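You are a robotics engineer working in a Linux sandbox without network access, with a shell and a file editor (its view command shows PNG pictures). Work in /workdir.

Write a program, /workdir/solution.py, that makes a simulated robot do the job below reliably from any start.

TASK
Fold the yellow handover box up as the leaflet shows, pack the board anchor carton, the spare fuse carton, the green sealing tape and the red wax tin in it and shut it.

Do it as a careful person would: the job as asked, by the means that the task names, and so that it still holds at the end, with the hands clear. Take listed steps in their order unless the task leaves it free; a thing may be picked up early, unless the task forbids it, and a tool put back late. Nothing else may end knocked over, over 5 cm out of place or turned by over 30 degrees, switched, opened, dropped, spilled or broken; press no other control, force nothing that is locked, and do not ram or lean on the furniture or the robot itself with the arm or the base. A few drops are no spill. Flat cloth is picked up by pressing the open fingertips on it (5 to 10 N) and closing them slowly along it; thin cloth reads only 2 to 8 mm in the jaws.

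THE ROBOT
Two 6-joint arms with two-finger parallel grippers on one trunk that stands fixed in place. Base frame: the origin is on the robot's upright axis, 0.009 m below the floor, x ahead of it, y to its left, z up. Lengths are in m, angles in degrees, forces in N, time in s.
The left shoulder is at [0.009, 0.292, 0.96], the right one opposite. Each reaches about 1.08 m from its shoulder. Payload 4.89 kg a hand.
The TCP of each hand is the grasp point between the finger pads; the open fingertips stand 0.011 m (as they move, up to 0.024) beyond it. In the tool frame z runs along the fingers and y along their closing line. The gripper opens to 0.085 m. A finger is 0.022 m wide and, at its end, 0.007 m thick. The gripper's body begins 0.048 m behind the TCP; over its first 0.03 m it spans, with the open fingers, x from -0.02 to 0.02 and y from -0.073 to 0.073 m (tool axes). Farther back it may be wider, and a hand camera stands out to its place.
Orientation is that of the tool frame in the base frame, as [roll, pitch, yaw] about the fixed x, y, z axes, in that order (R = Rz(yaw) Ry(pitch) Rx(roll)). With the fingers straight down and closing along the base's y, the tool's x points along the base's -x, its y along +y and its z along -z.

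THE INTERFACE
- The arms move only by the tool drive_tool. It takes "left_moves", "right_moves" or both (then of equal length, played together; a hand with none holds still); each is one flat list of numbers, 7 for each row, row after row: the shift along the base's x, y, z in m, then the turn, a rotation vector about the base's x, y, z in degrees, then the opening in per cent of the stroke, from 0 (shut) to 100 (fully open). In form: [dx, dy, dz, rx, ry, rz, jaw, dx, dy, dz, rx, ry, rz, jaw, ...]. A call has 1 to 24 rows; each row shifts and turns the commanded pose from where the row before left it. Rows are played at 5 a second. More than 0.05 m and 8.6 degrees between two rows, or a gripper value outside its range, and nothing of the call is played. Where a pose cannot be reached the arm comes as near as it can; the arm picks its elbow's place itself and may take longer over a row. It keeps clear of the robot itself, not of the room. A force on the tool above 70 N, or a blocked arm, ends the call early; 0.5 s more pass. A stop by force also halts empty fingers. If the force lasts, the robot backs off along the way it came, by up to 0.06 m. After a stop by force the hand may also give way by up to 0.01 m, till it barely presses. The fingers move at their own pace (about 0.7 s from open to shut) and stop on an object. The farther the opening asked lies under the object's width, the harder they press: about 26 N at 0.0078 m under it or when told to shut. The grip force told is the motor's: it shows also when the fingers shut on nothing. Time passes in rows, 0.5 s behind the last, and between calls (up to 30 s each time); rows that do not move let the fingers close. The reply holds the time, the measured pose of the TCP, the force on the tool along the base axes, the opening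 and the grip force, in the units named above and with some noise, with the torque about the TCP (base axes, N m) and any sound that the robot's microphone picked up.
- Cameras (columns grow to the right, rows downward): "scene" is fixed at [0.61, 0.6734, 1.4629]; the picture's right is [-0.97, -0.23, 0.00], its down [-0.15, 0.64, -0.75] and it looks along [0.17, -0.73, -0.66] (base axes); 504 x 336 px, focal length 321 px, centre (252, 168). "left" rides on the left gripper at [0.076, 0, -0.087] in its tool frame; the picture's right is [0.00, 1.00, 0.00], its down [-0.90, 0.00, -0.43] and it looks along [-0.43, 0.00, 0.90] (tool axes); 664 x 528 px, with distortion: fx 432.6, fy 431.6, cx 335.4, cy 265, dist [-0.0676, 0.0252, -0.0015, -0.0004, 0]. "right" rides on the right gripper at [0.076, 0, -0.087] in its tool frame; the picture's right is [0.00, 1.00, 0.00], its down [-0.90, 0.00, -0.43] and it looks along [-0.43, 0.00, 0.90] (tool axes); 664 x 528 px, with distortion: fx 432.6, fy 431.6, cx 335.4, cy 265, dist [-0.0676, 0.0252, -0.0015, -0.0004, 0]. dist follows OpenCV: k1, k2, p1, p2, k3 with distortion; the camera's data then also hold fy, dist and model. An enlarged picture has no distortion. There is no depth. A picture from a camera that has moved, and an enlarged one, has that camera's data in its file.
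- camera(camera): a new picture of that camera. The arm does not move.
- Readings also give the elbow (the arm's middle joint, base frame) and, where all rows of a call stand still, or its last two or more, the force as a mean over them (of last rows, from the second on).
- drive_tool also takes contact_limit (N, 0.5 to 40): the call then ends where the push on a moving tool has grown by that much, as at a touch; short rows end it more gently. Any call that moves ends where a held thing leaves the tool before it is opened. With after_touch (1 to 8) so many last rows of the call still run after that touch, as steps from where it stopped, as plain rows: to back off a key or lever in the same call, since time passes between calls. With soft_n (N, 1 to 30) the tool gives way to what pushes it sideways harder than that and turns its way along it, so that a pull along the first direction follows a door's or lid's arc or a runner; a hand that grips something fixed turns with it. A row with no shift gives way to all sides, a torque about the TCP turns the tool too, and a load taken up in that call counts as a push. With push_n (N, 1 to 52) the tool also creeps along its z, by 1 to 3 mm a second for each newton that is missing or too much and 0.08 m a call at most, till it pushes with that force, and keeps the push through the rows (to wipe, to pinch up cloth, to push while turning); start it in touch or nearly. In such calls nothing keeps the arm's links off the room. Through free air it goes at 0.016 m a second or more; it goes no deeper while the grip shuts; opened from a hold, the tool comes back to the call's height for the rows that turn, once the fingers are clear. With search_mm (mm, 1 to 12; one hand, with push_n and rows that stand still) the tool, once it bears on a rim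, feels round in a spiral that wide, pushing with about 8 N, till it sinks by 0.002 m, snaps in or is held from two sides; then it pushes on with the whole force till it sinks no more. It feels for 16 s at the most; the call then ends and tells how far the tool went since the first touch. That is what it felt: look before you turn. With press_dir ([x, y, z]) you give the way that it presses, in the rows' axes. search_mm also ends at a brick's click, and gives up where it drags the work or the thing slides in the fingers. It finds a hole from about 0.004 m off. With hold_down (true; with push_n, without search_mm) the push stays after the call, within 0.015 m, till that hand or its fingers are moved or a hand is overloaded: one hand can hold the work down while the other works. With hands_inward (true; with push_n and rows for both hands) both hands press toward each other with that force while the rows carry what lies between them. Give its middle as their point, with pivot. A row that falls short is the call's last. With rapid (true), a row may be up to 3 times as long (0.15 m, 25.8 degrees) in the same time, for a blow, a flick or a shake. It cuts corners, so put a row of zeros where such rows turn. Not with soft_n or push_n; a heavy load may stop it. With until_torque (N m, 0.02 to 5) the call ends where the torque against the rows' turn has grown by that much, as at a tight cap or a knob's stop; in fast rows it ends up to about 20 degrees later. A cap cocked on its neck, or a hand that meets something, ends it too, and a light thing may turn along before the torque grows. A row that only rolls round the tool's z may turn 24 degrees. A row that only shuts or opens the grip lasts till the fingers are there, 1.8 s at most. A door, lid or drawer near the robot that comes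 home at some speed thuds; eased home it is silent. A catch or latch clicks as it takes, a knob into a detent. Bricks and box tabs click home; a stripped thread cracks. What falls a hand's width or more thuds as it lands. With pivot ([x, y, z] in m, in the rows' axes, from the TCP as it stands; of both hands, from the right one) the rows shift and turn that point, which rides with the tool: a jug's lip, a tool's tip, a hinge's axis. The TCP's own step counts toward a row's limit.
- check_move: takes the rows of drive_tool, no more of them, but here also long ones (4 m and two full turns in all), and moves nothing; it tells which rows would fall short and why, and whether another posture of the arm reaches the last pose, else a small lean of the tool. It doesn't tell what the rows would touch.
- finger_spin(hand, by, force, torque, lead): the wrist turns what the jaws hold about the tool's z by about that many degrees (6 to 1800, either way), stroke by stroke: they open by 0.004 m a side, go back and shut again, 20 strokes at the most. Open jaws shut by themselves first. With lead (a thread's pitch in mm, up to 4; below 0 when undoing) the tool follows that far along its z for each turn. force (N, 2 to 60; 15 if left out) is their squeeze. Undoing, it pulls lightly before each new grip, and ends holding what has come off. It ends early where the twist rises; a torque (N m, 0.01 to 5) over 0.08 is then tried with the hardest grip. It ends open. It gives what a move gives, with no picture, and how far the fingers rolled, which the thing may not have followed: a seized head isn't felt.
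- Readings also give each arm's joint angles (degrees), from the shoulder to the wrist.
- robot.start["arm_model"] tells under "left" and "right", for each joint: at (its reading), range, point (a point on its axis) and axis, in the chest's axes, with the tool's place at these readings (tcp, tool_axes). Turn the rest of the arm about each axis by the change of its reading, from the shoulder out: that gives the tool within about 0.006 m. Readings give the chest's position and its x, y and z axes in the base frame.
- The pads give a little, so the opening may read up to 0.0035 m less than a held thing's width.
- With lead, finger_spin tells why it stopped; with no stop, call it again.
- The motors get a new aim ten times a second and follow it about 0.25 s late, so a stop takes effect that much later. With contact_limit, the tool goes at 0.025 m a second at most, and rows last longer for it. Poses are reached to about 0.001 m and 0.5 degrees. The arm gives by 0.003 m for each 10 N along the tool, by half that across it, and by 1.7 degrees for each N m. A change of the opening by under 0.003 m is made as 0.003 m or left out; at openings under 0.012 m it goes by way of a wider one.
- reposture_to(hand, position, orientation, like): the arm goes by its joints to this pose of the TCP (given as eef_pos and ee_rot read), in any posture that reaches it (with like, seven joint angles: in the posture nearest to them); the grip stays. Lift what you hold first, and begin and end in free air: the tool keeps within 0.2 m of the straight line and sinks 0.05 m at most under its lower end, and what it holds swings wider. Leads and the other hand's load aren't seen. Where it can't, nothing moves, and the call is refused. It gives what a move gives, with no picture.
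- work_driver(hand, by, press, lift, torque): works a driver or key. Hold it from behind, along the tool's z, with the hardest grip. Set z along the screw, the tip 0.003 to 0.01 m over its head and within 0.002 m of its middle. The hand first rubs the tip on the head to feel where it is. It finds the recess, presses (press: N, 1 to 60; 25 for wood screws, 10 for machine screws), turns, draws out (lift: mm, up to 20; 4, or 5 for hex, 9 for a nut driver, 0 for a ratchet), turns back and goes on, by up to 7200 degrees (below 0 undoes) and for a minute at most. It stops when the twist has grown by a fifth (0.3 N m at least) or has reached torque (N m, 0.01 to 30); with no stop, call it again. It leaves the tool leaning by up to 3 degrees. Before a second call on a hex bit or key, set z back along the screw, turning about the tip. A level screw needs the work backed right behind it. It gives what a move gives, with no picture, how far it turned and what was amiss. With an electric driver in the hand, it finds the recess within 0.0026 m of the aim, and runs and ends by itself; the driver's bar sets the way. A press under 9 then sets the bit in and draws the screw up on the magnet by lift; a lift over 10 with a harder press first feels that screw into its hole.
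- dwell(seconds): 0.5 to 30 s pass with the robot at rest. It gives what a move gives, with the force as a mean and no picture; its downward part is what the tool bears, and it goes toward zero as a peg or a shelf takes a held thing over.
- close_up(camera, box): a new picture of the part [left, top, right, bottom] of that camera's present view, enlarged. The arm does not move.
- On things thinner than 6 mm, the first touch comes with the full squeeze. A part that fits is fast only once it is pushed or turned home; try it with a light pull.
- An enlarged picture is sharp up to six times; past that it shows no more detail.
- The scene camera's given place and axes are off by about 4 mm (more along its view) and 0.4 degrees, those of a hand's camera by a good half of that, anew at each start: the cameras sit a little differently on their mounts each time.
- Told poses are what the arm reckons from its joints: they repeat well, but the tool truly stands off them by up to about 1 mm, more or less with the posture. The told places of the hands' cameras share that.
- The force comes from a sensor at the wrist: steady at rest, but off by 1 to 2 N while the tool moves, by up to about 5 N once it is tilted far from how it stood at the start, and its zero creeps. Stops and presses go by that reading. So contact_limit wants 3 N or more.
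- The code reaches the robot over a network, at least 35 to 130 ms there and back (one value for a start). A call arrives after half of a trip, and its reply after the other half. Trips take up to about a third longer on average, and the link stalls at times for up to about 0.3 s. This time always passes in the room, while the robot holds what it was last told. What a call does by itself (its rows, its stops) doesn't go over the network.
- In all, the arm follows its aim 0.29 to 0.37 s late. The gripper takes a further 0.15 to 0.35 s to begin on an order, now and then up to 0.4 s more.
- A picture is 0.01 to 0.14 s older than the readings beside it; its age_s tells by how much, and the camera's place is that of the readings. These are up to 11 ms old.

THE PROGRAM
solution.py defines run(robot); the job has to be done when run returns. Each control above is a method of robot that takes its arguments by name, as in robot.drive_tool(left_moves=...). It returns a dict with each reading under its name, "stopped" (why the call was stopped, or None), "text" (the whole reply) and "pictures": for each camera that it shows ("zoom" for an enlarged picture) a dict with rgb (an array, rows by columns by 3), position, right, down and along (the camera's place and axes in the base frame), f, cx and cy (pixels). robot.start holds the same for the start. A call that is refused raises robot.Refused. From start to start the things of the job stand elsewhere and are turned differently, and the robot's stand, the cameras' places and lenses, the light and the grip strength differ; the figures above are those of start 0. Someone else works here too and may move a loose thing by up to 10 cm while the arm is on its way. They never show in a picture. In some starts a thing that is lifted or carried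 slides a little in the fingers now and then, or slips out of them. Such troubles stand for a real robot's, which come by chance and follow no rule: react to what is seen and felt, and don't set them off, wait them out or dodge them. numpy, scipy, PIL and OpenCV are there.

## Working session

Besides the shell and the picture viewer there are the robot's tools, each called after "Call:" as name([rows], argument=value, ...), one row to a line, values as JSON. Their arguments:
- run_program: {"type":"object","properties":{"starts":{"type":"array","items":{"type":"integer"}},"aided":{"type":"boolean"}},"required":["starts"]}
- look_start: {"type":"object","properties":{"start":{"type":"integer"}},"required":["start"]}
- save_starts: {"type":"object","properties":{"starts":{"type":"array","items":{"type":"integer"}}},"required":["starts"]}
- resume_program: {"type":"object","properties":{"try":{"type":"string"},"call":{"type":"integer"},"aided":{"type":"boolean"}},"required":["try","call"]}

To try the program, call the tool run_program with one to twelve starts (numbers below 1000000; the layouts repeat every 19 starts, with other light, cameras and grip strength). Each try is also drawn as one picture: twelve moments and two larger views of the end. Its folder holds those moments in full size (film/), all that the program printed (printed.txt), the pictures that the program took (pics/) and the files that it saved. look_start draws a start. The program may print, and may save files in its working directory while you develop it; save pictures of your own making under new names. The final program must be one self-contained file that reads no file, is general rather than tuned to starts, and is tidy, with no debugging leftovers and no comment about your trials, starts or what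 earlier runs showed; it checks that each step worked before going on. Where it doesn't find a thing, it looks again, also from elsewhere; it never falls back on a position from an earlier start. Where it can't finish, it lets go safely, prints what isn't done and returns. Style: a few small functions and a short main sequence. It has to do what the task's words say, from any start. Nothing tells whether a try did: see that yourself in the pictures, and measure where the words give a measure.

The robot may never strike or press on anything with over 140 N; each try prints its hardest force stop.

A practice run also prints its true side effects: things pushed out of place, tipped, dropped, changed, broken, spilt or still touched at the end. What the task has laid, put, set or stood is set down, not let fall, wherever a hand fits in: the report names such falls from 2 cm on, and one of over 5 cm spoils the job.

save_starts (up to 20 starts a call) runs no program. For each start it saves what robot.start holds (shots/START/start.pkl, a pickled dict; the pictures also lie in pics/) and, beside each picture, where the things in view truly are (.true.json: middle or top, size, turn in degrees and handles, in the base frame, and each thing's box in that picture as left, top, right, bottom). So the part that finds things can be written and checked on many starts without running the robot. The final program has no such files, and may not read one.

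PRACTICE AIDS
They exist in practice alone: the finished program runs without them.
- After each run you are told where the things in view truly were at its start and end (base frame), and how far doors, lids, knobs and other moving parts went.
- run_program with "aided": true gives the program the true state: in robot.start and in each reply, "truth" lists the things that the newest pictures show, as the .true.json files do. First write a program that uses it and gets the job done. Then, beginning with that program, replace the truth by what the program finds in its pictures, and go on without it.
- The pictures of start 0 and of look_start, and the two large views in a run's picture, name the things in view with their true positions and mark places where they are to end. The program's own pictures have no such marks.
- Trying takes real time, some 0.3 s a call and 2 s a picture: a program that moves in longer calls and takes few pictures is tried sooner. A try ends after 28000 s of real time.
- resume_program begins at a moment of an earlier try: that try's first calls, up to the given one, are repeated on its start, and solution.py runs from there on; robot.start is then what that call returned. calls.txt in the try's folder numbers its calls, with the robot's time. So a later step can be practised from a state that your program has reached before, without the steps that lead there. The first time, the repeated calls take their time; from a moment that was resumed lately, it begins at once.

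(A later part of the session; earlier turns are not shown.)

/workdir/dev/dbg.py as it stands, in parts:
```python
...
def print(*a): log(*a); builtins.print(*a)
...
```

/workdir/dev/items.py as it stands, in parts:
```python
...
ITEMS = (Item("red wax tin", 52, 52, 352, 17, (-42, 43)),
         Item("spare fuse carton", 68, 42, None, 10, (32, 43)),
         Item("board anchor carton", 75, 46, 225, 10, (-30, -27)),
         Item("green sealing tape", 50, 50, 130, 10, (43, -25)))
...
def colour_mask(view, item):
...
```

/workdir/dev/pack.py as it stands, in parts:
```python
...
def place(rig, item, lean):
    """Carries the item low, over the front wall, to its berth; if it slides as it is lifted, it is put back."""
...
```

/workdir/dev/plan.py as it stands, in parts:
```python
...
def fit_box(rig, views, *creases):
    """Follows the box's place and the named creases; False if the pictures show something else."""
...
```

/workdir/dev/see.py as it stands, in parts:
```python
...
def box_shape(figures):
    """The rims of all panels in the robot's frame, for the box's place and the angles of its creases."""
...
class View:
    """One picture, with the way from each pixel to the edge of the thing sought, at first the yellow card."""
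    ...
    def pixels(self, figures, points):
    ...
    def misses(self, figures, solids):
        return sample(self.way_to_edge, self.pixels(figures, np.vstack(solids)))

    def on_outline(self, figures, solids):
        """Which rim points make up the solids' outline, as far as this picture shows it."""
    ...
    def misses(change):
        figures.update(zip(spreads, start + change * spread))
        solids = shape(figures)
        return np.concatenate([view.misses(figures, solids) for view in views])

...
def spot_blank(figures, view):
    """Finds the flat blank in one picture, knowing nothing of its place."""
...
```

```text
truly, at the end (base frame, m): yellow handover box middle [0.706, 0.083, 0.748], turned -24.0 degrees; yellow handover box wall top middle [0.668, -0.002, 0.801], turned to 93.0 degrees (shut 90.0, open 0.0); yellow handover box front wall middle [0.666, -0.005, 0.774], turned to 89.5 degrees (shut 90.0, open 0.0); yellow handover box inner wall middle [0.669, 0.001, 0.774], turned to 87.4 degrees (shut 90.0, open 0.0); yellow handover box lid flap middle [0.671, 0.005, 0.775], turned to 84.9 degrees (shut 90.0, open 0.0); yellow handover box lid middle [0.709, 0.09, 0.799], turned to 93.5 degrees (shut 90.0, open 0.0); yellow handover box left lid wing middle [0.63, 0.121, 0.778], turned to 95.6 degrees (shut 90.0, open 0.0); yellow handover box left side middle [0.622, 0.12, 0.774], turned to 89.6 degrees (shut 90.0, open 0.0); yellow handover box right lid wing middle [0.785, 0.052, 0.778], turned to 94.9 degrees (shut 90.0, open 0.0); yellow handover box right side middle [0.79, 0.046, 0.774], turned to 89.6 degrees (shut 90.0, open 0.0); yellow handover box left back ear middle [0.687, 0.194, 0.774], turned to 89.5 degrees (shut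 90.0, open 0.0); yellow handover box back wall middle [0.745, 0.173, 0.774], turned to 87.7 degrees (shut 90.0, open 0.0); spares board middle [0.842, -0.284, 0.752], turned 42.0 degrees
truly, parts that move: yellow handover box left side turns from 90 (shut) to 0 (open) degrees: 0 at the start, 0 to 160.5 on the way, 89.6 at the end; yellow handover box left front ear turns from 90 (shut) to 0 (open) degrees: -0 at the start, -76.6 to 140.2 on the way, 89.6 at the end; yellow handover box left back ear turns from 90 (shut) to 0 (open) degrees: 0 at the start, -76.6 to 139.4 on the way, 89.5 at the end; yellow handover box front wall turns from 90 (shut) to 0 (open) degrees: -0 at the start, -0 to 90.9 on the way, 89.5 at the end; yellow handover box back wall turns from 90 (shut) to 0 (open) degrees: -0 at the start, -0 to 90.5 on the way, 87.7 at the end; yellow handover box wall top turns from 90 (shut) to 0 (open) degrees: -0 at the start, -0 to 98.2 on the way, 93 at the end; yellow handover box left lid wing turns from 90 (shut) to 0 (open) degrees: 0 at the start, 0 to 165.6 on the way, 95.6 at the end; yellow handover box inner wall turns from 90 (shut) to 0 (open) degrees: -0 at the start, -6.3 to 109.5 on the way, 87.4 at the end
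The box is folded, packed and shut.

start 116: the program ran to its end; ended at 1387 s after 775 calls; force stops 0; side effects: none; picture: runs/058_start116/film.png
truly, at the start (base frame, m): yellow handover box middle [0.821, 0.289, 0.743], turned 2.0 degrees; board anchor carton middle [0.907, -0.172, 0.764], turned -165.0 degrees; yellow handover box inside top [0.821, 0.291, 0.745], turned 2.0 degrees; spare fuse carton middle [0.975, -0.059, 0.764], turned -159.0 degrees; green sealing tape middle [0.88, -0.09, 0.763], turned -162.0 degrees; red wax tin middle [1.002, -0.14, 0.764], turned -162.0 degrees; yellow handover box left side middle [0.703, 0.284, 0.743], turned to 0.0 degrees (shut 90.0, open 0.0); yellow handover box left front ear middle [0.709, 0.162, 0.743], turned to -0.0 degrees (shut 90.0, open 0.0); yellow handover box left back ear middle [0.698, 0.407, 0.743], turned to 0.0 degrees (shut 90.0, open 0.0); yellow handover box front wall middle [0.826, 0.166, 0.743], turned to -0.0 degrees (shut 90.0, open 0.0); yellow handover box wall top middle [0.828, 0.136, 0.743], turned to -0.0 degrees (shut 90.0, open 0.0); yellow handover box inner wall middle [0.829, 0.107, 0.743], turned to -0.0 degrees (shut 90.0, open 0.0); yellow handover box back wall middle [0.816, 0.413, 0.743], turned to -0.0 degrees (shut 90.0, open 0.0); yellow handover box left lid wing middle [0.703, 0.53, 0.743], turned to 0.0 degrees (shut 90.0, open 0.0)
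truly, at the end (base frame, m): yellow handover box middle [0.696, 0.152, 0.743], turned -4.0 degrees; yellow handover box wall top middle [0.689, 0.058, 0.796], turned to 93.8 degrees (shut 90.0, open 0.0); yellow handover box front wall middle [0.689, 0.055, 0.77], turned to 89.5 degrees (shut 90.0, open 0.0); yellow handover box inner wall middle [0.689, 0.062, 0.77], turned to 86.7 degrees (shut 90.0, open 0.0); yellow handover box lid flap middle [0.69, 0.066, 0.772], turned to 85.4 degrees (shut 90.0, open 0.0); yellow handover box lid middle [0.696, 0.159, 0.795], turned to 93.0 degrees (shut 90.0, open 0.0); yellow handover box left lid wing middle [0.612, 0.162, 0.775], turned to 97.7 degrees (shut 90.0, open 0.0); yellow handover box left side middle [0.605, 0.158, 0.77], turned to 89.7 degrees (shut 90.0, open 0.0); yellow handover box right lid wing middle [0.781, 0.149, 0.774], turned to 95.1 degrees (shut 90.0, open 0.0); yellow handover box right side middle [0.787, 0.145, 0.77], turned to 89.7 degrees (shut 90.0, open 0.0); yellow handover box left back ear middle [0.641, 0.249, 0.77], turned to 89.5 degrees (shut 90.0, open 0.0); yellow handover box back wall middle [0.703, 0.249, 0.77], turned to 87.7 degrees (shut 90.0, open 0.0); spares board middle [0.941, -0.115, 0.748], turned -162.0 degrees
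truly, parts that move: yellow handover box left side turns from 90 (shut) to 0 (open) degrees: 0 at the start, 0 to 160.4 on the way, 89.7 at the end; yellow handover box left front ear turns from 90 (shut) to 0 (open) degrees: -0 at the start, -76.5 to 140.3 on the way, 89.6 at the end; yellow handover box left back ear turns from 90 (shut) to 0 (open) degrees: 0 at the start, -76.4 to 140.1 on the way, 89.5 at the end; yellow handover box front wall turns from 90 (shut) to 0 (open) degrees: -0 at the start, -0.2 to 91.1 on the way, 89.5 at the end; yellow handover box wall top turns from 90 (shut) to 0 (open) degrees: -0 at the start, -0.2 to 97.2 on the way, 93.8 at the end; yellow handover box inner wall turns from 90 (shut) to 0 (open) degrees: -0 at the start, -5.3 to 109.3 on the way, 86.7 at the end; yellow handover box back wall turns from 90 (shut) to 0 (open) degrees: -0 at the start, -0.5 to 90.5 on the way, 87.7 at the end; yellow handover box left lid wing turns from 90 (shut) to 0 (open) degrees: 0 at the start, 0 to 168.2 on the way, 97.7 at the end
The box is folded, packed and shut.

start 117: the program ran to its end; ended at 1177 s after 648 calls; force stops 0; side effects: none; picture: runs/058_start117/film.png
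truly, at the start (base frame, m): yellow handover box middle [0.778, 0.196, 0.739], turned 13.0 degrees; board anchor carton middle [0.945, -0.137, 0.76], turned -52.0 degrees; yellow handover box inside top [0.778, 0.198, 0.741], turned 13.0 degrees; spare fuse carton middle [0.815, -0.117, 0.76], turned -46.0 degrees; green sealing tape middle [0.88, -0.193, 0.759], turned -49.0 degrees; red wax tin middle [0.88, -0.061, 0.76], turned -49.0 degrees; yellow handover box lid middle [0.723, 0.431, 0.739], turned to 0.0 degrees (shut 90.0, open 0.0); yellow handover box left lid wing middle [0.617, 0.41, 0.739], turned to 0.0 degrees (shut 90.0, open 0.0); yellow handover box back wall middle [0.75, 0.316, 0.739], turned to -0.0 degrees (shut 90.0, open 0.0); yellow handover box left back ear middle [0.635, 0.288, 0.739], turned to 0.0 degrees (shut 90.0, open 0.0); yellow handover box right lid wing middle [0.827, 0.459, 0.739], turned to 0.0 degrees (shut 90.0, open 0.0); yellow handover box lid flap middle [0.696, 0.541, 0.739], turned to 0.0 degrees (shut 90.0, open 0.0); yellow handover box right back ear middle [0.865, 0.343, 0.739], turned to 0.0 degrees (shut 90.0, open 0.0); yellow handover box left side middle [0.663, 0.169, 0.739], turned to 0.0 degrees (shut 90.0, open 0.0); yellow handover box right side middle [0.893, 0.223, 0.739], turned to 0.0 degrees (shut 90.0, open 0.0); yellow handover box left front ear middle [0.691, 0.05, 0.739], turned to -0.0 degrees (shut 90.0, open 0.0)
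truly, at the end (base frame, m): yellow handover box middle [0.72, 0.171, 0.739], turned 9.0 degrees; yellow handover box wall top middle [0.734, 0.078, 0.792], turned to 93.6 degrees (shut 90.0, open 0.0); yellow handover box front wall middle [0.735, 0.075, 0.766], turned to 89.5 degrees (shut 90.0, open 0.0); yellow handover box inner wall middle [0.734, 0.082, 0.766], turned to 86.8 degrees (shut 90.0, open 0.0); yellow handover box lid flap middle [0.733, 0.086, 0.764], turned to 84.1 degrees (shut 90.0, open 0.0); yellow handover box lid middle [0.719, 0.178, 0.789], turned to 94.3 degrees (shut 90.0, open 0.0); yellow handover box left side middle [0.63, 0.157, 0.766], turned to 89.7 degrees (shut 90.0, open 0.0); yellow handover box left lid wing middle [0.636, 0.162, 0.768], turned to 97.5 degrees (shut 90.0, open 0.0); spares board middle [0.88, -0.127, 0.744], turned -49.0 degrees; yellow handover box right lid wing middle [0.803, 0.188, 0.768], turned to 96.0 degrees (shut 90.0, open 0.0); yellow handover box right side middle [0.811, 0.185, 0.766], turned to 89.7 degrees (shut 90.0, open 0.0); yellow handover box left back ear middle [0.644, 0.254, 0.766], turned to 89.5 degrees (shut 90.0, open 0.0); yellow handover box back wall middle [0.705, 0.267, 0.766], turned to 87.8 degrees (shut 90.0, open 0.0)
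truly, parts that move: yellow handover box lid turns from 90 (shut) to 0 (open) degrees: 0 at the start, -0.2 to 94.3 on the way, 94.3 at the end; yellow handover box left lid wing turns from 90 (shut) to 0 (open) degrees: 0 at the start, -2.2 to 169.1 on the way, 97.5 at the end; yellow handover box back wall turns from 90 (shut) to 0 (open) degrees: -0 at the start, -0.2 to 89.4 on the way, 87.8 at the end; yellow handover box left back ear turns from 90 (shut) to 0 (open) degrees: 0 at the start, -76.7 to 140.1 on the way, 89.5 at the end; yellow handover box right lid wing turns from 90 (shut) to 0 (open) degrees: 0 at the start, 0 to 166.5 on the way, 96 at the end; yellow handover box lid flap turns from 90 (shut) to 0 (open) degrees: 0 at the start, -1.8 to 106.7 on the way, 84.1 at the end; yellow handover box right back ear turns from 90 (shut) to 0 (open) degrees: 0 at the start, -71.9 to 140.1 on the way, 89.6 at the end; yellow handover box left side turns from 90 (shut) to 0 (open) degrees: 0 at the start, 0 to 160.5 on the way, 89.7 at the end
The box is folded, packed and shut.

start 118: the program ran to its end; ended at 1311 s after 722 calls; force stops 0; side effects: none; picture: runs/058_start118/film.png
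truly, at the start (base frame, m): yellow handover box middle [0.793, 0.205, 0.749], turned 9.0 degrees; board anchor carton middle [0.752, -0.081, 0.77], turned 92.0 degrees; yellow handover box inside top [0.793, 0.207, 0.75], turned 9.0 degrees; spare fuse carton middle [0.847, -0.173, 0.769], turned 98.0 degrees; green sealing tape middle [0.838, -0.074, 0.769], turned 95.0 degrees; red wax tin middle [0.761, -0.181, 0.769], turned 95.0 degrees; yellow handover box left side middle [0.676, 0.187, 0.749], turned to 0.0 degrees (shut 90.0, open 0.0); yellow handover box left back ear middle [0.657, 0.308, 0.749], turned to 0.0 degrees (shut 90.0, open 0.0); yellow handover box left front ear middle [0.695, 0.066, 0.749], turned to -0.0 degrees (shut 90.0, open 0.0); spares board middle [0.8, -0.127, 0.753], turned 95.0 degrees; yellow handover box back wall middle [0.774, 0.327, 0.749], turned to -0.0 degrees (shut 90.0, open 0.0); yellow handover box left lid wing middle [0.648, 0.43, 0.749], turned to 0.0 degrees (shut 90.0, open 0.0); yellow handover box front wall middle [0.812, 0.083, 0.749], turned to -0.0 degrees (shut 90.0, open 0.0); yellow handover box wall top middle [0.817, 0.054, 0.749], turned to -0.0 degrees (shut 90.0, open 0.0); yellow handover box inner wall middle [0.821, 0.025, 0.749], turned to -0.0 degrees (shut 90.0, open 0.0); yellow handover box lid middle [0.756, 0.443, 0.749], turned to 0.0 degrees (shut 90.0, open 0.0)
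truly, at the end (base frame, m): yellow handover box middle [0.693, 0.174, 0.749], turned 4.0 degrees; yellow handover box wall top middle [0.699, 0.081, 0.802], turned to 93.2 degrees (shut 90.0, open 0.0); yellow handover box front wall middle [0.699, 0.077, 0.775], turned to 89.5 degrees (shut 90.0, open 0.0); yellow handover box inner wall middle [0.699, 0.084, 0.775], turned to 87.2 degrees (shut 90.0, open 0.0); yellow handover box lid flap middle [0.698, 0.089, 0.774], turned to 84.2 degrees (shut 90.0, open 0.0); yellow handover box lid middle [0.693, 0.181, 0.799], turned to 94.2 degrees (shut 90.0, open 0.0); spares board middle [0.8, -0.127, 0.753], turned 95.0 degrees; yellow handover box left side middle [0.602, 0.168, 0.775], turned to 89.6 degrees (shut 90.0, open 0.0); yellow handover box left lid wing middle [0.609, 0.173, 0.778], turned to 97.2 degrees (shut 90.0, open 0.0); yellow handover box right lid wing middle [0.777, 0.184, 0.778], turned to 96.7 degrees (shut 90.0, open 0.0); yellow handover box right side middle [0.785, 0.18, 0.775], turned to 89.6 degrees (shut 90.0, open 0.0); yellow handover box left back ear middle [0.625, 0.264, 0.775], turned to 89.5 degrees (shut 90.0, open 0.0); yellow handover box back wall middle [0.687, 0.272, 0.775], turned to 87.8 degrees (shut 90.0, open 0.0)
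truly, parts that move: yellow handover box left side turns from 90 (shut) to 0 (open) degrees: 0 at the start, 0 to 160.5 on the way, 89.6 at the end; yellow handover box left back ear turns from 90 (shut) to 0 (open) degrees: 0 at the start, -76.6 to 139.9 on the way, 89.5 at the end; yellow handover box left front ear turns from 90 (shut) to 0 (open) degrees: -0 at the start, -76.6 to 140.4 on the way, 89.6 at the end; yellow handover box back wall turns from 90 (shut) to 0 (open) degrees: -0 at the start, -0.5 to 90.5 on the way, 87.8 at the end; yellow handover box left lid wing turns from 90 (shut) to 0 (open) degrees: 0 at the start, -0.2 to 168.6 on the way, 97.2 at the end; yellow handover box front wall turns from 90 (shut) to 0 (open) degrees: -0 at the start, -1.1 to 90.5 on the way, 89.5 at the end; yellow handover box wall top turns from 90 (shut) to 0 (open) degrees: -0 at the start, -0.2 to 98 on the way, 93.2 at the end; yellow handover box inner wall turns from 90 (shut) to 0 (open) degrees: -0 at the start, -6.1 to 109.2 on the way, 87.2 at the end
The box is folded, packed and shut.

start 119: the program ran to its end; ended at 1152 s after 610 calls; force stops 0; side effects: none; picture: runs/058_start119/film.png
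truly, at the start (base frame, m): yellow handover box middle [0.765, 0.382, 0.738], turned 29.0 degrees; board anchor carton middle [0.862, -0.098, 0.759], turned 8.0 degrees; yellow handover box inside top [0.764, 0.384, 0.739], turned 29.0 degrees; spare fuse carton middle [0.78, -0.201, 0.758], turned 14.0 degrees; green sealing tape middle [0.878, -0.183, 0.758], turned 11.0 degrees; red wax tin middle [0.764, -0.116, 0.758], turned 11.0 degrees; yellow handover box left back ear middle [0.603, 0.432, 0.738], turned to 0.0 degrees (shut 90.0, open 0.0); yellow handover box left side middle [0.662, 0.325, 0.738], turned to 0.0 degrees (shut 90.0, open 0.0); yellow handover box left lid wing middle [0.552, 0.544, 0.738], turned to 0.0 degrees (shut 90.0, open 0.0); yellow handover box back wall middle [0.705, 0.49, 0.738], turned to -0.0 degrees (shut 90.0, open 0.0); yellow handover box left front ear middle [0.722, 0.218, 0.738], turned to -0.0 degrees (shut 90.0, open 0.0); yellow handover box lid middle [0.648, 0.593, 0.738], turned to 0.0 degrees (shut 90.0, open 0.0); yellow handover box front wall middle [0.825, 0.275, 0.738], turned to -0.0 degrees (shut 90.0, open 0.0); yellow handover box wall top middle [0.84, 0.248, 0.738], turned to -0.0 degrees (shut 90.0, open 0.0); spares board middle [0.821, -0.15, 0.742], turned 11.0 degrees; yellow handover box right back ear middle [0.809, 0.547, 0.738], turned to 0.0 degrees (shut 90.0, open 0.0)
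truly, at the end (base frame, m): yellow handover box middle [0.714, 0.174, 0.738], turned 22.0 degrees; board anchor carton middle [0.862, -0.098, 0.759], turned 8.0 degrees; yellow handover box inside top [0.713, 0.176, 0.739], turned 22.0 degrees; spare fuse carton middle [0.776, -0.137, 0.758], turned 13.0 degrees; green sealing tape middle [0.878, -0.183, 0.758], turned 11.0 degrees; red wax tin middle [0.658, 0.2, 0.749], turned 10.0 degrees; yellow handover box wall top middle [0.749, 0.088, 0.791], turned to 83.8 degrees (shut 90.0, open 0.0); yellow handover box left lid wing middle [0.568, 0.308, 0.849], turned to 97.6 degrees (shut 90.0, open 0.0); yellow handover box lid flap middle [0.625, 0.394, 0.933], turned to 48.9 degrees (shut 90.0, open 0.0); yellow handover box front wall middle [0.75, 0.084, 0.764], turned to 89.5 degrees (shut 90.0, open 0.0); yellow handover box inner wall middle [0.748, 0.091, 0.765], turned to 95.4 degrees (shut 90.0, open 0.0); spares board middle [0.821, -0.15, 0.742], turned 11.0 degrees; yellow handover box left side middle [0.629, 0.14, 0.764], turned to 89.8 degrees (shut 90.0, open 0.0); yellow handover box lid middle [0.641, 0.355, 0.835], turned to 35.7 degrees (shut 90.0, open 0.0); yellow handover box right side middle [0.799, 0.209, 0.764], turned to 88.8 degrees (shut 90.0, open 0.0); yellow handover box left back ear middle [0.62, 0.24, 0.764], turned to 83.2 degrees (shut 90.0, open 0.0)
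truly, parts that move: yellow handover box left back ear turns from 90 (shut) to 0 (open) degrees: 0 at the start, -76.9 to 140.4 on the way, 83.2 at the end; yellow handover box left side turns from 90 (shut) to 0 (open) degrees: 0 at the start, 0 to 160.5 on the way, 89.8 at the end; yellow handover box left lid wing turns from 90 (shut) to 0 (open) degrees: 0 at the start, -0.3 to 167.5 on the way, 97.6 at the end; yellow handover box back wall turns from 90 (shut) to 0 (open) degrees: -0 at the start, -0.9 to 87.2 on the way, 22 at the end; yellow handover box left front ear turns from 90 (shut) to 0 (open) degrees: -0 at the start, -76.9 to 140.3 on the way, 89.6 at the end; yellow handover box lid turns from 90 (shut) to 0 (open) degrees: 0 at the start, 0 to 77.9 on the way, 35.7 at the end; yellow handover box front wall turns from 90 (shut) to 0 (open) degrees: -0 at the start, -0.4 to 90.6 on the way, 89.5 at the end; yellow handover box wall top turns from 90 (shut) to 0 (open) degrees: -0 at the start, -0.2 to 98.3 on the way, 83.8 at the end
Stopped, as the box does not look as it should. Not done: pack the spares, shut the lid

start 120: the program ran to its end; ended at 1291 s after 705 calls; force stops 0; side effects: none; picture: runs/058_start120/film.png
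truly, at the start (base frame, m): yellow handover box middle [0.728, 0.342, 0.746], turned 6.0 degrees; board anchor carton middle [0.733, -0.05, 0.767], turned 136.0 degrees; yellow handover box inside top [0.728, 0.343, 0.747], turned 6.0 degrees; spare fuse carton middle [0.865, -0.052, 0.766], turned 142.0 degrees; green sealing tape middle [0.79, 0.014, 0.766], turned 139.0 degrees; red wax tin middle [0.808, -0.117, 0.766], turned 139.0 degrees; yellow handover box back wall middle [0.716, 0.464, 0.746], turned to -0.0 degrees (shut 90.0, open 0.0); yellow handover box left side middle [0.611, 0.33, 0.746], turned to 0.0 degrees (shut 90.0, open 0.0); yellow handover box right side middle [0.846, 0.353, 0.746], turned to 0.0 degrees (shut 90.0, open 0.0); yellow handover box left back ear middle [0.599, 0.452, 0.746], turned to 0.0 degrees (shut 90.0, open 0.0); yellow handover box front wall middle [0.741, 0.219, 0.746], turned to -0.0 degrees (shut 90.0, open 0.0); yellow handover box right back ear middle [0.834, 0.475, 0.746], turned to 0.0 degrees (shut 90.0, open 0.0); yellow handover box left front ear middle [0.623, 0.208, 0.746], turned to -0.0 degrees (shut 90.0, open 0.0); yellow handover box wall top middle [0.744, 0.189, 0.746], turned to -0.0 degrees (shut 90.0, open 0.0); yellow handover box right front ear middle [0.858, 0.231, 0.746], turned to -0.0 degrees (shut 90.0, open 0.0); yellow handover box inner wall middle [0.747, 0.16, 0.746], turned to -0.0 degrees (shut 90.0, open 0.0)
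truly, at the end (base frame, m): yellow handover box wall top middle [0.656, 0.108, 0.799], turned to 93.7 degrees (shut 90.0, open 0.0); yellow handover box front wall middle [0.656, 0.105, 0.772], turned to 89.5 degrees (shut 90.0, open 0.0); yellow handover box inner wall middle [0.656, 0.111, 0.772], turned to 86.8 degrees (shut 90.0, open 0.0); yellow handover box lid flap middle [0.656, 0.116, 0.77], turned to 84.1 degrees (shut 90.0, open 0.0); yellow handover box lid middle [0.655, 0.208, 0.795], turned to 94.3 degrees (shut 90.0, open 0.0); yellow handover box left side middle [0.563, 0.2, 0.772], turned to 89.7 degrees (shut 90.0, open 0.0); yellow handover box left lid wing middle [0.571, 0.205, 0.775], turned to 98.0 degrees (shut 90.0, open 0.0); spares board middle [0.799, -0.051, 0.75], turned 139.0 degrees; yellow handover box left back ear middle [0.592, 0.294, 0.772], turned to 89.5 degrees (shut 90.0, open 0.0); yellow handover box right lid wing middle [0.739, 0.207, 0.775], turned to 96.4 degrees (shut 90.0, open 0.0); yellow handover box right side middle [0.746, 0.202, 0.772], turned to 89.7 degrees (shut 90.0, open 0.0); yellow handover box back wall middle [0.654, 0.299, 0.772], turned to 87.8 degrees (shut 90.0, open 0.0)
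truly, parts that move: yellow handover box back wall turns from 90 (shut) to 0 (open) degrees: -0 at the start, -0.9 to 88.7 on the way, 87.8 at the end; yellow handover box left side turns from 90 (shut) to 0 (open) degrees: 0 at the start, 0 to 160.7 on the way, 89.7 at the end; yellow handover box right side turns from 90 (shut) to 0 (open) degrees: 0 at the start, 0 to 159.3 on the way, 89.7 at the end; yellow handover box left back ear turns from 90 (shut) to 0 (open) degrees: 0 at the start, -77.4 to 139.5 on the way, 89.5 at the end; yellow handover box front wall turns from 90 (shut) to 0 (open) degrees: -0 at the start, -1.6 to 90.9 on the way, 89.5 at the end; yellow handover box right back ear turns from 90 (shut) to 0 (open) degrees: 0 at the start, -72.8 to 140.2 on the way, 89.5 at the end; yellow handover box left front ear turns from 90 (shut) to 0 (open) degrees: -0 at the start, -77.4 to 140.3 on the way, 89.6 at the end; yellow handover box wall top turns from 90 (shut) to 0 (open) degrees: -0 at the start, -0.2 to 98.4 on the way, 93.7 at the end
The box is folded, packed and shut.

start 121: the program ran to its end; ended at 1304 s after 708 calls; force stops 0; side effects: none; picture: runs/058_start121/film.png
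truly, at the start (base frame, m): yellow handover box middle [0.736, 0.188, 0.738], turned 10.0 degrees; board anchor carton middle [0.86, -0.182, 0.759], turned -172.0 degrees; yellow handover box inside top [0.735, 0.189, 0.739], turned 10.0 degrees; spare fuse carton middle [0.942, -0.078, 0.758], turned -166.0 degrees; green sealing tape middle [0.844, -0.097, 0.758], turned -169.0 degrees; red wax tin middle [0.958, -0.163, 0.758], turned -169.0 degrees; yellow handover box left back ear middle [0.599, 0.289, 0.738], turned to 0.0 degrees (shut 90.0, open 0.0); yellow handover box left lid wing middle [0.588, 0.411, 0.738], turned to 0.0 degrees (shut 90.0, open 0.0); yellow handover box left side middle [0.619, 0.168, 0.738], turned to 0.0 degrees (shut 90.0, open 0.0); yellow handover box back wall middle [0.715, 0.309, 0.738], turned to -0.0 degrees (shut 90.0, open 0.0); yellow handover box lid middle [0.695, 0.426, 0.738], turned to 0.0 degrees (shut 90.0, open 0.0); yellow handover box left front ear middle [0.64, 0.047, 0.738], turned to -0.0 degrees (shut 90.0, open 0.0); spares board middle [0.901, -0.13, 0.742], turned -169.0 degrees; yellow handover box lid flap middle [0.676, 0.537, 0.738], turned to 0.0 degrees (shut 90.0, open 0.0); yellow handover box right back ear middle [0.831, 0.328, 0.738], turned to 0.0 degrees (shut 90.0, open 0.0); yellow handover box right lid wing middle [0.801, 0.447, 0.738], turned to 0.0 degrees (shut 90.0, open 0.0)
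truly, at the end (base frame, m): yellow handover box middle [0.713, 0.167, 0.738], turned 8.0 degrees; yellow handover box wall top middle [0.726, 0.074, 0.791], turned to 93.8 degrees (shut 90.0, open 0.0); yellow handover box front wall middle [0.726, 0.071, 0.765], turned to 89.5 degrees (shut 90.0, open 0.0); yellow handover box inner wall middle [0.726, 0.077, 0.764], turned to 86.6 degrees (shut 90.0, open 0.0); yellow handover box lid flap middle [0.725, 0.082, 0.766], turned to 85.4 degrees (shut 90.0, open 0.0); yellow handover box lid middle [0.712, 0.174, 0.79], turned to 93.1 degrees (shut 90.0, open 0.0); yellow handover box left lid wing middle [0.629, 0.159, 0.769], turned to 96.0 degrees (shut 90.0, open 0.0); yellow handover box left side middle [0.623, 0.154, 0.765], turned to 89.7 degrees (shut 90.0, open 0.0); yellow handover box right lid wing middle [0.796, 0.182, 0.769], turned to 97.6 degrees (shut 90.0, open 0.0); spares board middle [0.901, -0.13, 0.742], turned -169.0 degrees; yellow handover box right side middle [0.804, 0.179, 0.765], turned to 89.7 degrees (shut 90.0, open 0.0); yellow handover box left back ear middle [0.639, 0.251, 0.765], turned to 89.5 degrees (shut 90.0, open 0.0); yellow handover box back wall middle [0.7, 0.263, 0.765], turned to 87.7 degrees (shut 90.0, open 0.0)
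truly, parts that move: yellow handover box left back ear turns from 90 (shut) to 0 (open) degrees: 0 at the start, -76.3 to 140.1 on the way, 89.5 at the end; yellow handover box left lid wing turns from 90 (shut) to 0 (open) degrees: 0 at the start, 0 to 166 on the way, 96 at the end; yellow handover box left side turns from 90 (shut) to 0 (open) degrees: 0 at the start, 0 to 160.4 on the way, 89.7 at the end; yellow handover box back wall turns from 90 (shut) to 0 (open) degrees: -0 at the start, -1.1 to 90.4 on the way, 87.7 at the end; yellow handover box lid turns from 90 (shut) to 0 (open) degrees: 0 at the start, 0 to 93.1 on the way, 93.1 at the end; yellow handover box left front ear turns from 90 (shut) to 0 (open) degrees: -0 at the start, -76.4 to 140.2 on the way, 89.6 at the end; yellow handover box lid flap turns from 90 (shut) to 0 (open) degrees: 0 at the start, -2 to 108.5 on the way, 85.4 at the end; yellow handover box right back ear turns from 90 (shut) to 0 (open) degrees: 0 at the start, -74.1 to 140.1 on the way, 89.6 at the end
The box is folded, packed and shut.
```

```bash
cd /workdir && for s in 112 119; do ls runs/058_start$s/pics | grep png | tail -26 | tr '\n' ' '; echo; done; tail -32 runs/058_start119/calls.txt | tr '\n' ';'; cat runs/058_start119/pics/$(ls runs/058_start119/pics | grep json | tail -1) | tr -d ' \n' | cut -c1-600
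python3 - <<'E'
import glob
from PIL import Image,ImageDraw
def L(s): return sorted(glob.glob('runs/058_start%d/pics/*.png'%s),key=lambda f:int(f.split('/')[-1].split('_')[0]))
a=L(112); b=L(119)
fs=[a[-11],a[-10],a[-9],b[-3],b[-2],b[-1]]
S=Image.new('RGB',(498*3,396*2))
for k,f in enumerate(fs):
    im=Image.open(f).convert('RGB').resize((498,396),Image.LANCZOS); ImageDraw.Draw(im).text((4,4),f[9:],fill=(255,0,255)); S.paste(im,(k%3*498,k//3*396))
S.save('tmp/v.png')
E
```

```text
383_left.png 385_right.png 396_left.png 435_left.png 437_right.png 450_left.png 565_left.png 567_right.png 578_left.png 600_left.png 602_right.png 606_right.png 610_right.png 616_left.png 630_right.png 634_right.png 638_right.png 642_right.png 646_right.png 650_right.png 654_right.png 658_right.png 663_right.png 667_right.png 671_right.png 675_right.png 
258_right.png 270_right.png 361_left.png 363_right.png 380_left.png 382_right.png 398_left.png 400_right.png 412_left.png 451_left.png 453_right.png 466_left.png 563_left.png 565_right.png 576_left.png 598_left.png 600_right.png 604_right.png 608_right.png 614_left.png 628_right.png 632_right.png 636_right.png 646_right.png 650_right.png 657_left.png 
579 1105.0 s drive_tool;580 1105.9 s drive_tool;581 1107.9 s drive_tool;582 1110.1 s drive_tool;583 1111.5 s drive_tool;584 1112.6 s dwell;585 1114.8 s drive_tool;586 1115.9 s dwell;587 1116.0 s camera;588 1117.3 s dwell;589 1119.4 s drive_tool;590 1120.6 s dwell;591 1120.7 s camera;592 1122.4 s drive_tool;593 1126.5 s drive_tool;594 1127.5 s drive_tool;595 1129.7 s drive_tool;596 1130.8 s dwell;597 1130.9 s camera;598 1134.2 s dwell;599 1135.8 s drive_tool;600 1136.8 s drive_tool;601 1138.3 s drive_tool;602 1139.5 s dwell;603 1141.5 s drive_tool;604 1142.6 s dwell;605 1143.7 s drive_tool;606 1145.7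 s drive_tool;607 1146.7 s drive_tool;608 1148.3 s drive_tool;609 1149.4 s dwell;610 1151.6 s drive_tool;{"position":[0.3378,0.2352,1.0948],"right":[-0.3727,0.928,0.0029],"down":[0.5934,0.2358,0.7695],"along":[0.7134,0.2884,-0.6386],"f":432.6,"cx":335.4,"cy":265.0,"fy":431.6,"dist":[-0.0676,0.0252,-0.0015,-0.0004,0],"model":"radial","age_s":0.041}
```

View /workdir/tmp/v.png

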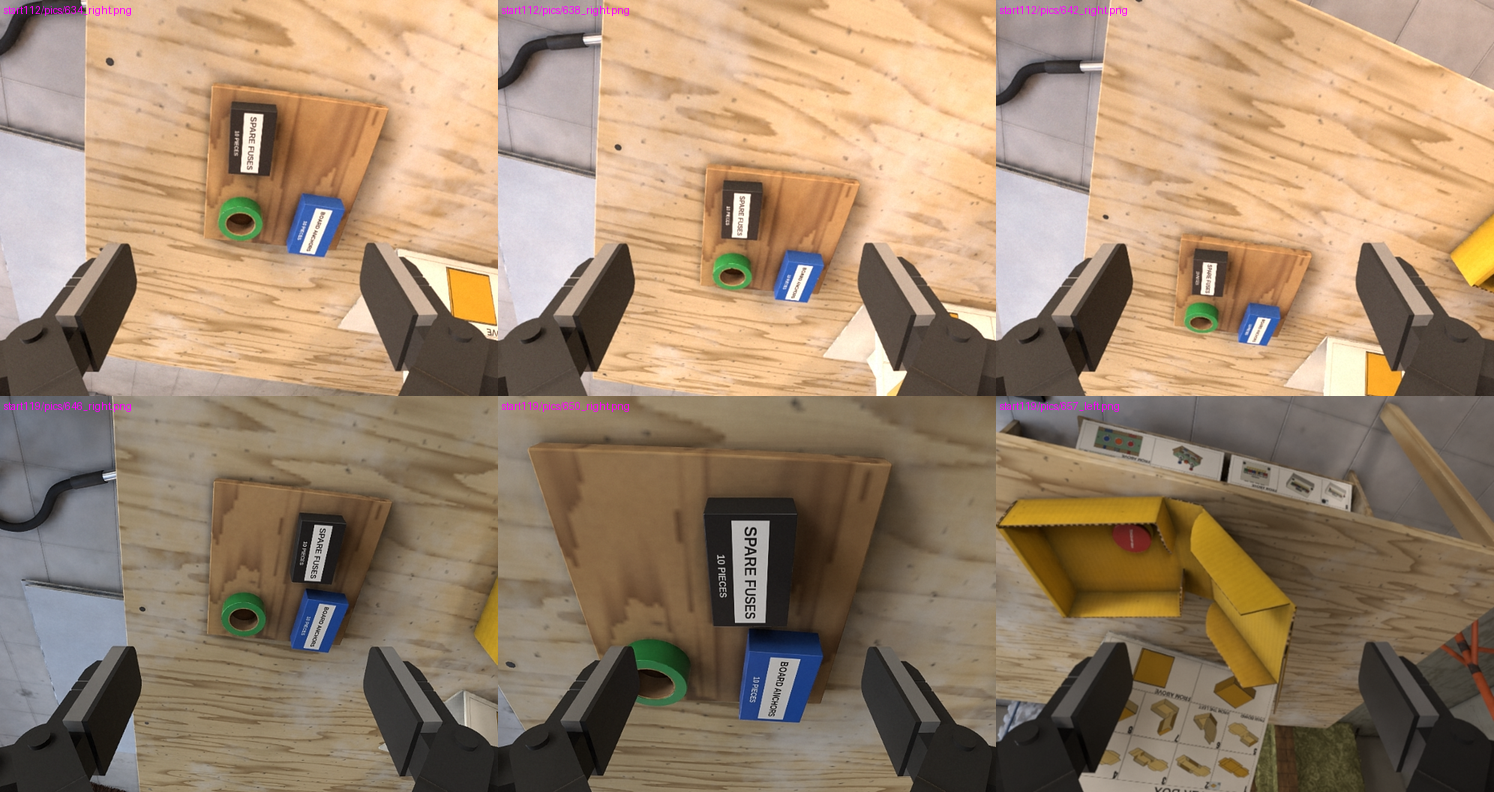

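```bash
cd /workdir && cat > tmp/lp.py <<'E'
import sys,json,glob,numpy as np,cv2
from PIL import Image,ImageDraw
def load(f):
    p=json.load(open(f[:-4]+'.json')); p['rgb']=np.array(Image.open(f).convert('RGB')); return f[:-4].split('_')[-1],p
def pics(d,cam='*'): return sorted(glob.glob(d+'/pics/*_%s.png'%cam),key=lambda f:int(f.split('/')[-1].split('_')[0]))
def sol(parts=None):
    g={}; exec(''.join(open('/workdir/dev/%s.py'%f).read()+'\n' for f in open('/workdir/parts').read().split()),g)
    return type('S',(),{k:staticmethod(v) if callable(v) else v for k,v in g.items() if not k.startswith('__')}),g
def sheet(ims,cols=3,w=498,out='/workdir/tmp/v.png',labels=None):
    h=w*528//664; S=Image.new('RGB',(w*cols,h*((len(ims)+cols-1)//cols)))
    for k,a in enumerate(ims):
        im=Image.fromarray(np.uint8(np.clip(a,0,255))).convert('RGB').resize((w,h),Image.LANCZOS)
        if labels: ImageDraw.Draw(im).text((4,4),labels[k],fill=(255,0,255))
        S.paste(im,(k%cols*w,k//cols*h))
    S.save(out)
E
python3 - <<'E'
import sys; sys.path.insert(0,'tmp')
from lp import *
S,g=sol()
v=S.View(*load('runs/058_start112/pics/634_right.png')); m=S.colour_mask(v,S.ITEMS[1])
print(v.rgb[150:170,312:322].mean((0,1)),'finger',v.rgb[470:520,10:90].mean((0,1)),'median',np.median(v.rgb,(0,1)))
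w=S.View(*load('runs/058_start119/pics/657_left.png'))
print('finger',w.rgb[470:520,10:90].mean((0,1)),'median',np.median(w.rgb,(0,1)))
sheet([m*255,w.yellow*255,w.mask*200+w.hidden*55])
E
```

```text
[62.662487 49.15684  41.941254] finger [84.65948  72.741234 62.90583 ] median [214.6116  177.47176 141.44234]
finger [36.07223  33.820606 31.663776] median [113.36044   97.02769   70.639565]
```

View /workdir/tmp/v.png

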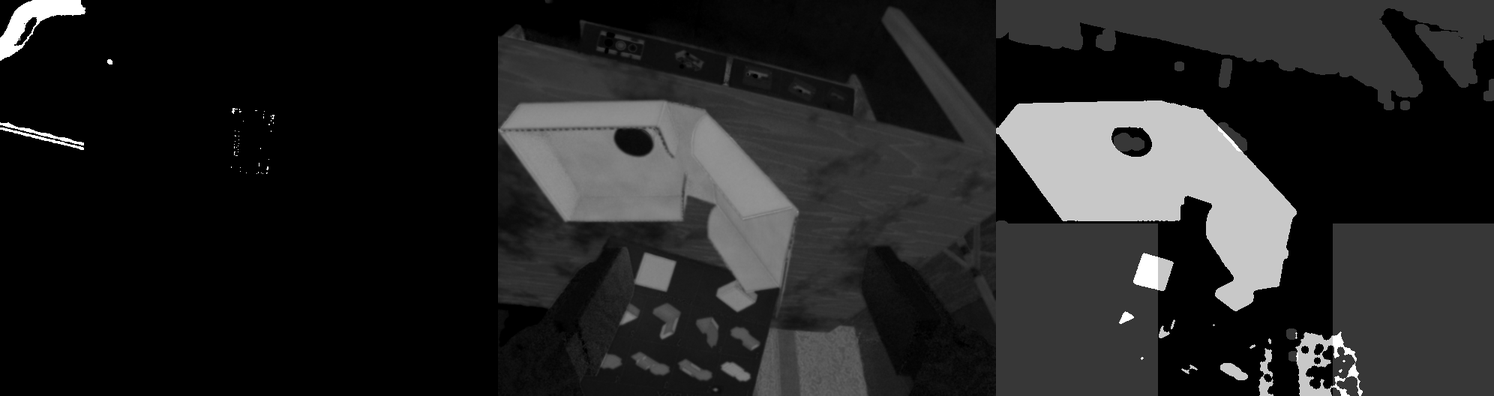

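```bash
cd /workdir && cat > tmp/replay.py <<'E'
import sys; sys.path.insert(0,'tmp')
from lp import *
S,g=sol()
class R: pass
def calibrated(d,z=None):
    P=[f for f in pics(d) if not f.split('/')[-1].startswith('000')]
    k=dict(S.FIRST_GUESS); assert S.spot_blank(k,S.View(*load(P[0])))
    views=[S.View(*load(f)) for f in P[1:8]]
    sp={"x": 15, "y": 15, "yaw": 3, **{(hand, i): 4 if i < 3 else 0.3 for hand in S.HANDS for i in range(6)}}
    S.fit(k,S.box_shape,views,{'z':15,**sp})
    if z: k['z']=z; S.fit(k,S.box_shape,views,sp)
    return k
FOLDED={'far side':89,'near side':89,'far back ear':81,'near back ear':81,'far front ear':90,'near front ear':90,'front':90,'wall top':88,'inner wall':92,'back':32,'lid':42,'flap':50,'far wing':97,'near wing':97}
def show(k): return ' '.join('%s=%.1f'%(n,k[n]) for n in ('x','y','yaw','back','lid','flap'))
def overlay(v,k):
    im=np.array(v.picture['rgb']).copy(); sol=S.box_shape(k); on=v.on_outline(k,sol); px=v.pixels(k,np.vstack(sol)); ms=abs(v.misses(k,sol))
    for p,m in zip(px[on],ms[on]): cv2.circle(im,tuple(int(round(a)) for a in p),2,(0,255,0) if m<2.5 else (255,0,0),-1)
    return im
if __name__=='__main__':
    d='runs/058_start119'; r=R(); r.known={**calibrated(d,736.3),**FOLDED,'x':714,'y':174,'yaw':22}
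    _fit=g['fit']
    def fit(f,*a):
        q=_fit(f,*a); print('  %.2f'%q,show(f)); return q
    g['fit']=fit
    V=lambda n:S.View(*load(d+'/pics/'+n+'.png')); ims=[]
    print(S.fit_box(r,[V('598_left'),V('600_right')],'back','lid','flap')); ims.append(overlay(V('598_left'),r.known))
    print(S.fit_box(r,[V('614_left')],'back','lid')); ims.append(overlay(V('614_left'),r.known))
    print(S.fit_box(r,[V('657_left')],'back','lid'))
    k={**r.known,'back':22,'lid':35.7}; fit(k,S.box_shape,[V('657_left')],{"x": 10, "y": 10, "yaw": 3,'back':5,'lid':5}); ims.append(overlay(V('657_left'),k))
    sheet(ims)
E
python3 tmp/replay.py
```

```text
  0.90 x=715.1 y=174.7 yaw=21.9 back=29.2 lid=39.3 flap=43.0
True
  0.88 x=714.4 y=176.5 yaw=21.7 back=30.6 lid=38.2 flap=43.0
True
  0.75 x=713.6 y=177.0 yaw=21.1 back=15.7 lid=45.3 flap=43.0
  0.74 x=713.6 y=177.0 yaw=21.1 back=16.2 lid=44.9 flap=43.0
  0.75 x=713.6 y=177.0 yaw=21.2 back=16.3 lid=44.7 flap=43.0
  0.59 x=713.4 y=177.9 yaw=21.6 back=48.4 lid=37.4 flap=43.0
  0.58 x=713.4 y=178.0 yaw=21.6 back=25.4 lid=63.1 flap=43.0
  0.77 x=713.4 y=177.0 yaw=21.1 back=14.9 lid=46.2 flap=43.0
  0.78 x=713.3 y=176.9 yaw=21.1 back=21.1 lid=36.7 flap=43.0
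  0.65 x=713.5 y=178.0 yaw=21.7 back=45.5 lid=66.8 flap=43.0
  0.68 x=713.4 y=177.8 yaw=21.6 back=34.7 lid=64.4 flap=43.0
  0.74 x=713.5 y=177.0 yaw=21.1 back=15.9 lid=45.1 flap=43.0
True
  0.74 x=713.5 y=177.1 yaw=21.0 back=14.4 lid=46.7 flap=43.0
```

View /workdir/tmp/v.png

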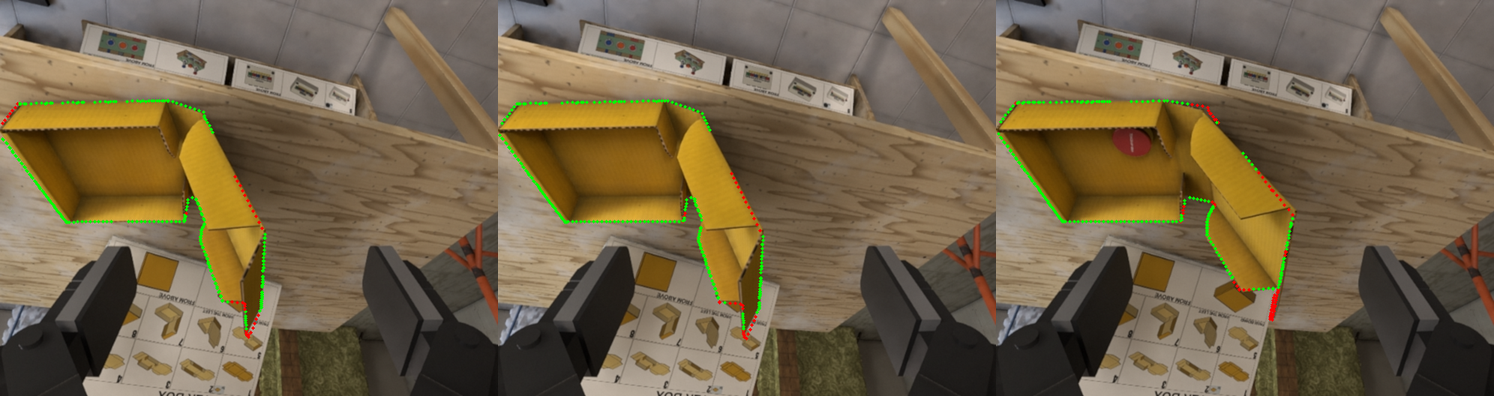

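Call:
save_starts(starts=[200,201,202,203,204,205,206,207,208,209,210,211,212,213,214,215,216,217,218,219])

```text
shots/200: start.pkl, pics/000_scene.true.json, pics/000_right.true.json, pics/000_left.true.json
shots/201: start.pkl, pics/000_scene.true.json, pics/000_right.true.json, pics/000_left.true.json
shots/202: start.pkl, pics/000_scene.true.json, pics/000_right.true.json, pics/000_left.true.json
shots/203: start.pkl, pics/000_scene.true.json, pics/000_right.true.json, pics/000_left.true.json
shots/204: start.pkl, pics/000_scene.true.json, pics/000_right.true.json, pics/000_left.true.json
shots/205: start.pkl, pics/000_scene.true.json, pics/000_right.true.json, pics/000_left.true.json
shots/206: start.pkl, pics/000_scene.true.json, pics/000_right.true.json, pics/000_left.true.json
shots/207: start.pkl, pics/000_scene.true.json, pics/000_right.true.json, pics/000_left.true.json
shots/208: start.pkl, pics/000_scene.true.json, pics/000_right.true.json, pics/000_left.true.json
shots/209: start.pkl, pics/000_scene.true.json, pics/000_right.true.json, pics/000_left.true.json
shots/210: start.pkl, pics/000_scene.true.json, pics/000_right.true.json, pics/000_left.true.json
shots/211: start.pkl, pics/000_scene.true.json, pics/000_right.true.json, pics/000_left.true.json
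shots/212: start.pkl, pics/000_scene.true.json, pics/000_right.true.json, pics/000_left.true.json
shots/213: start.pkl, pics/000_scene.true.json, pics/000_right.true.json, pics/000_left.true.json
shots/214: start.pkl, pics/000_scene.true.json, pics/000_right.true.json, pics/000_left.true.json
shots/215: start.pkl, pics/000_scene.true.json, pics/000_right.true.json, pics/000_left.true.json
shots/216: start.pkl, pics/000_scene.true.json, pics/000_right.true.json, pics/000_left.true.json
shots/217: start.pkl, pics/000_scene.true.json, pics/000_right.true.json, pics/000_left.true.json
shots/218: start.pkl, pics/000_scene.true.json, pics/000_right.true.json, pics/000_left.true.json
shots/219: start.pkl, pics/000_scene.true.json, pics/000_right.true.json, pics/000_left.true.json
```

```bash
cd /workdir; ls shots/200 shots/200/pics; cat tmp/itemtest.py; nproc
```

```text
shots/200:
pics
start.pkl

shots/200/pics:
000_left.json
000_left.png
000_left.true.json
000_right.json
000_right.png
000_right.true.json
000_scene.json
000_scene.png
000_scene.true.json
import sys,glob,pickle,numpy as np
from multiprocessing import Pool
src=''.join(open('/workdir/dev/%s.py'%f).read()+'\n' for f in open('/workdir/parts').read().split()); exec(src)
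class R(Rig):
    def __init__(s): pass
def one(f):
    v=pickle.load(open(f,'rb'))
    if v['camera']!='right': return []
    cp=f.rsplit('/',1)[0]+'/cp_survey.pkl'
    cps=sorted(glob.glob(f.rsplit('/',1)[0]+'/cp_*.pkl'))
    if not cps: return []
    st=pickle.load(open(cps[0],'rb'))['state']
    if st.get('table_edge') is None: return []
    out=[]; view=View('right',v['picture'])
    for it in ITEMS:
        r=R(); r.known=v['known']; r.table_edge=st['table_edge']; r.items={}
        t=v['truth'].get(it.name); whole=False
        if t:
            c=np.array([*t['centre'][:2],t['foot_top_z'][0]])*1000; r.items[it.name]=(c.copy(),X)
            px=view.pixels(r.known,c+np.array([(a,b,z) for a in(-35,35) for b in(-35,35) for z in (0,20)]))
            whole=(sample(view.fingers,px,1)<0.5).all()
        ok=spot_item(r,view,it); e=None
        if ok: e=np.linalg.norm(r.items[it.name][0][:2]-c[:2]) if t else 999
        out.append((f[14:],it.name,whole,ok,e,t and bool(in_box(r.local(c)))))
    return out
if __name__=='__main__':
    fs=sorted(sum([glob.glob('/workdir/runs/%s_*/v*.pkl'%a) for a in sys.argv[1:]],[]))
    res=sum(Pool(4).map(one,fs),[])
    for it in ITEMS:
      for inb in (False,True):
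        rr=[r for r in res if r[1]==it.name and bool(r[5])==inb]; w=[r for r in rr if r[2]]
        print(it.name,'box' if inb else 'out','whole',len(w),'missed',[r[0][:-4] for r in w if not r[3]][:8],sum(not r[3] for r in w),'err max %.1f'%max([r[4] for r in w if r[3]]+[0]),'bad',[(r[0][:-4],round(r[4])) for r in rr if r[3] and r[4]>9][:6])
2
```

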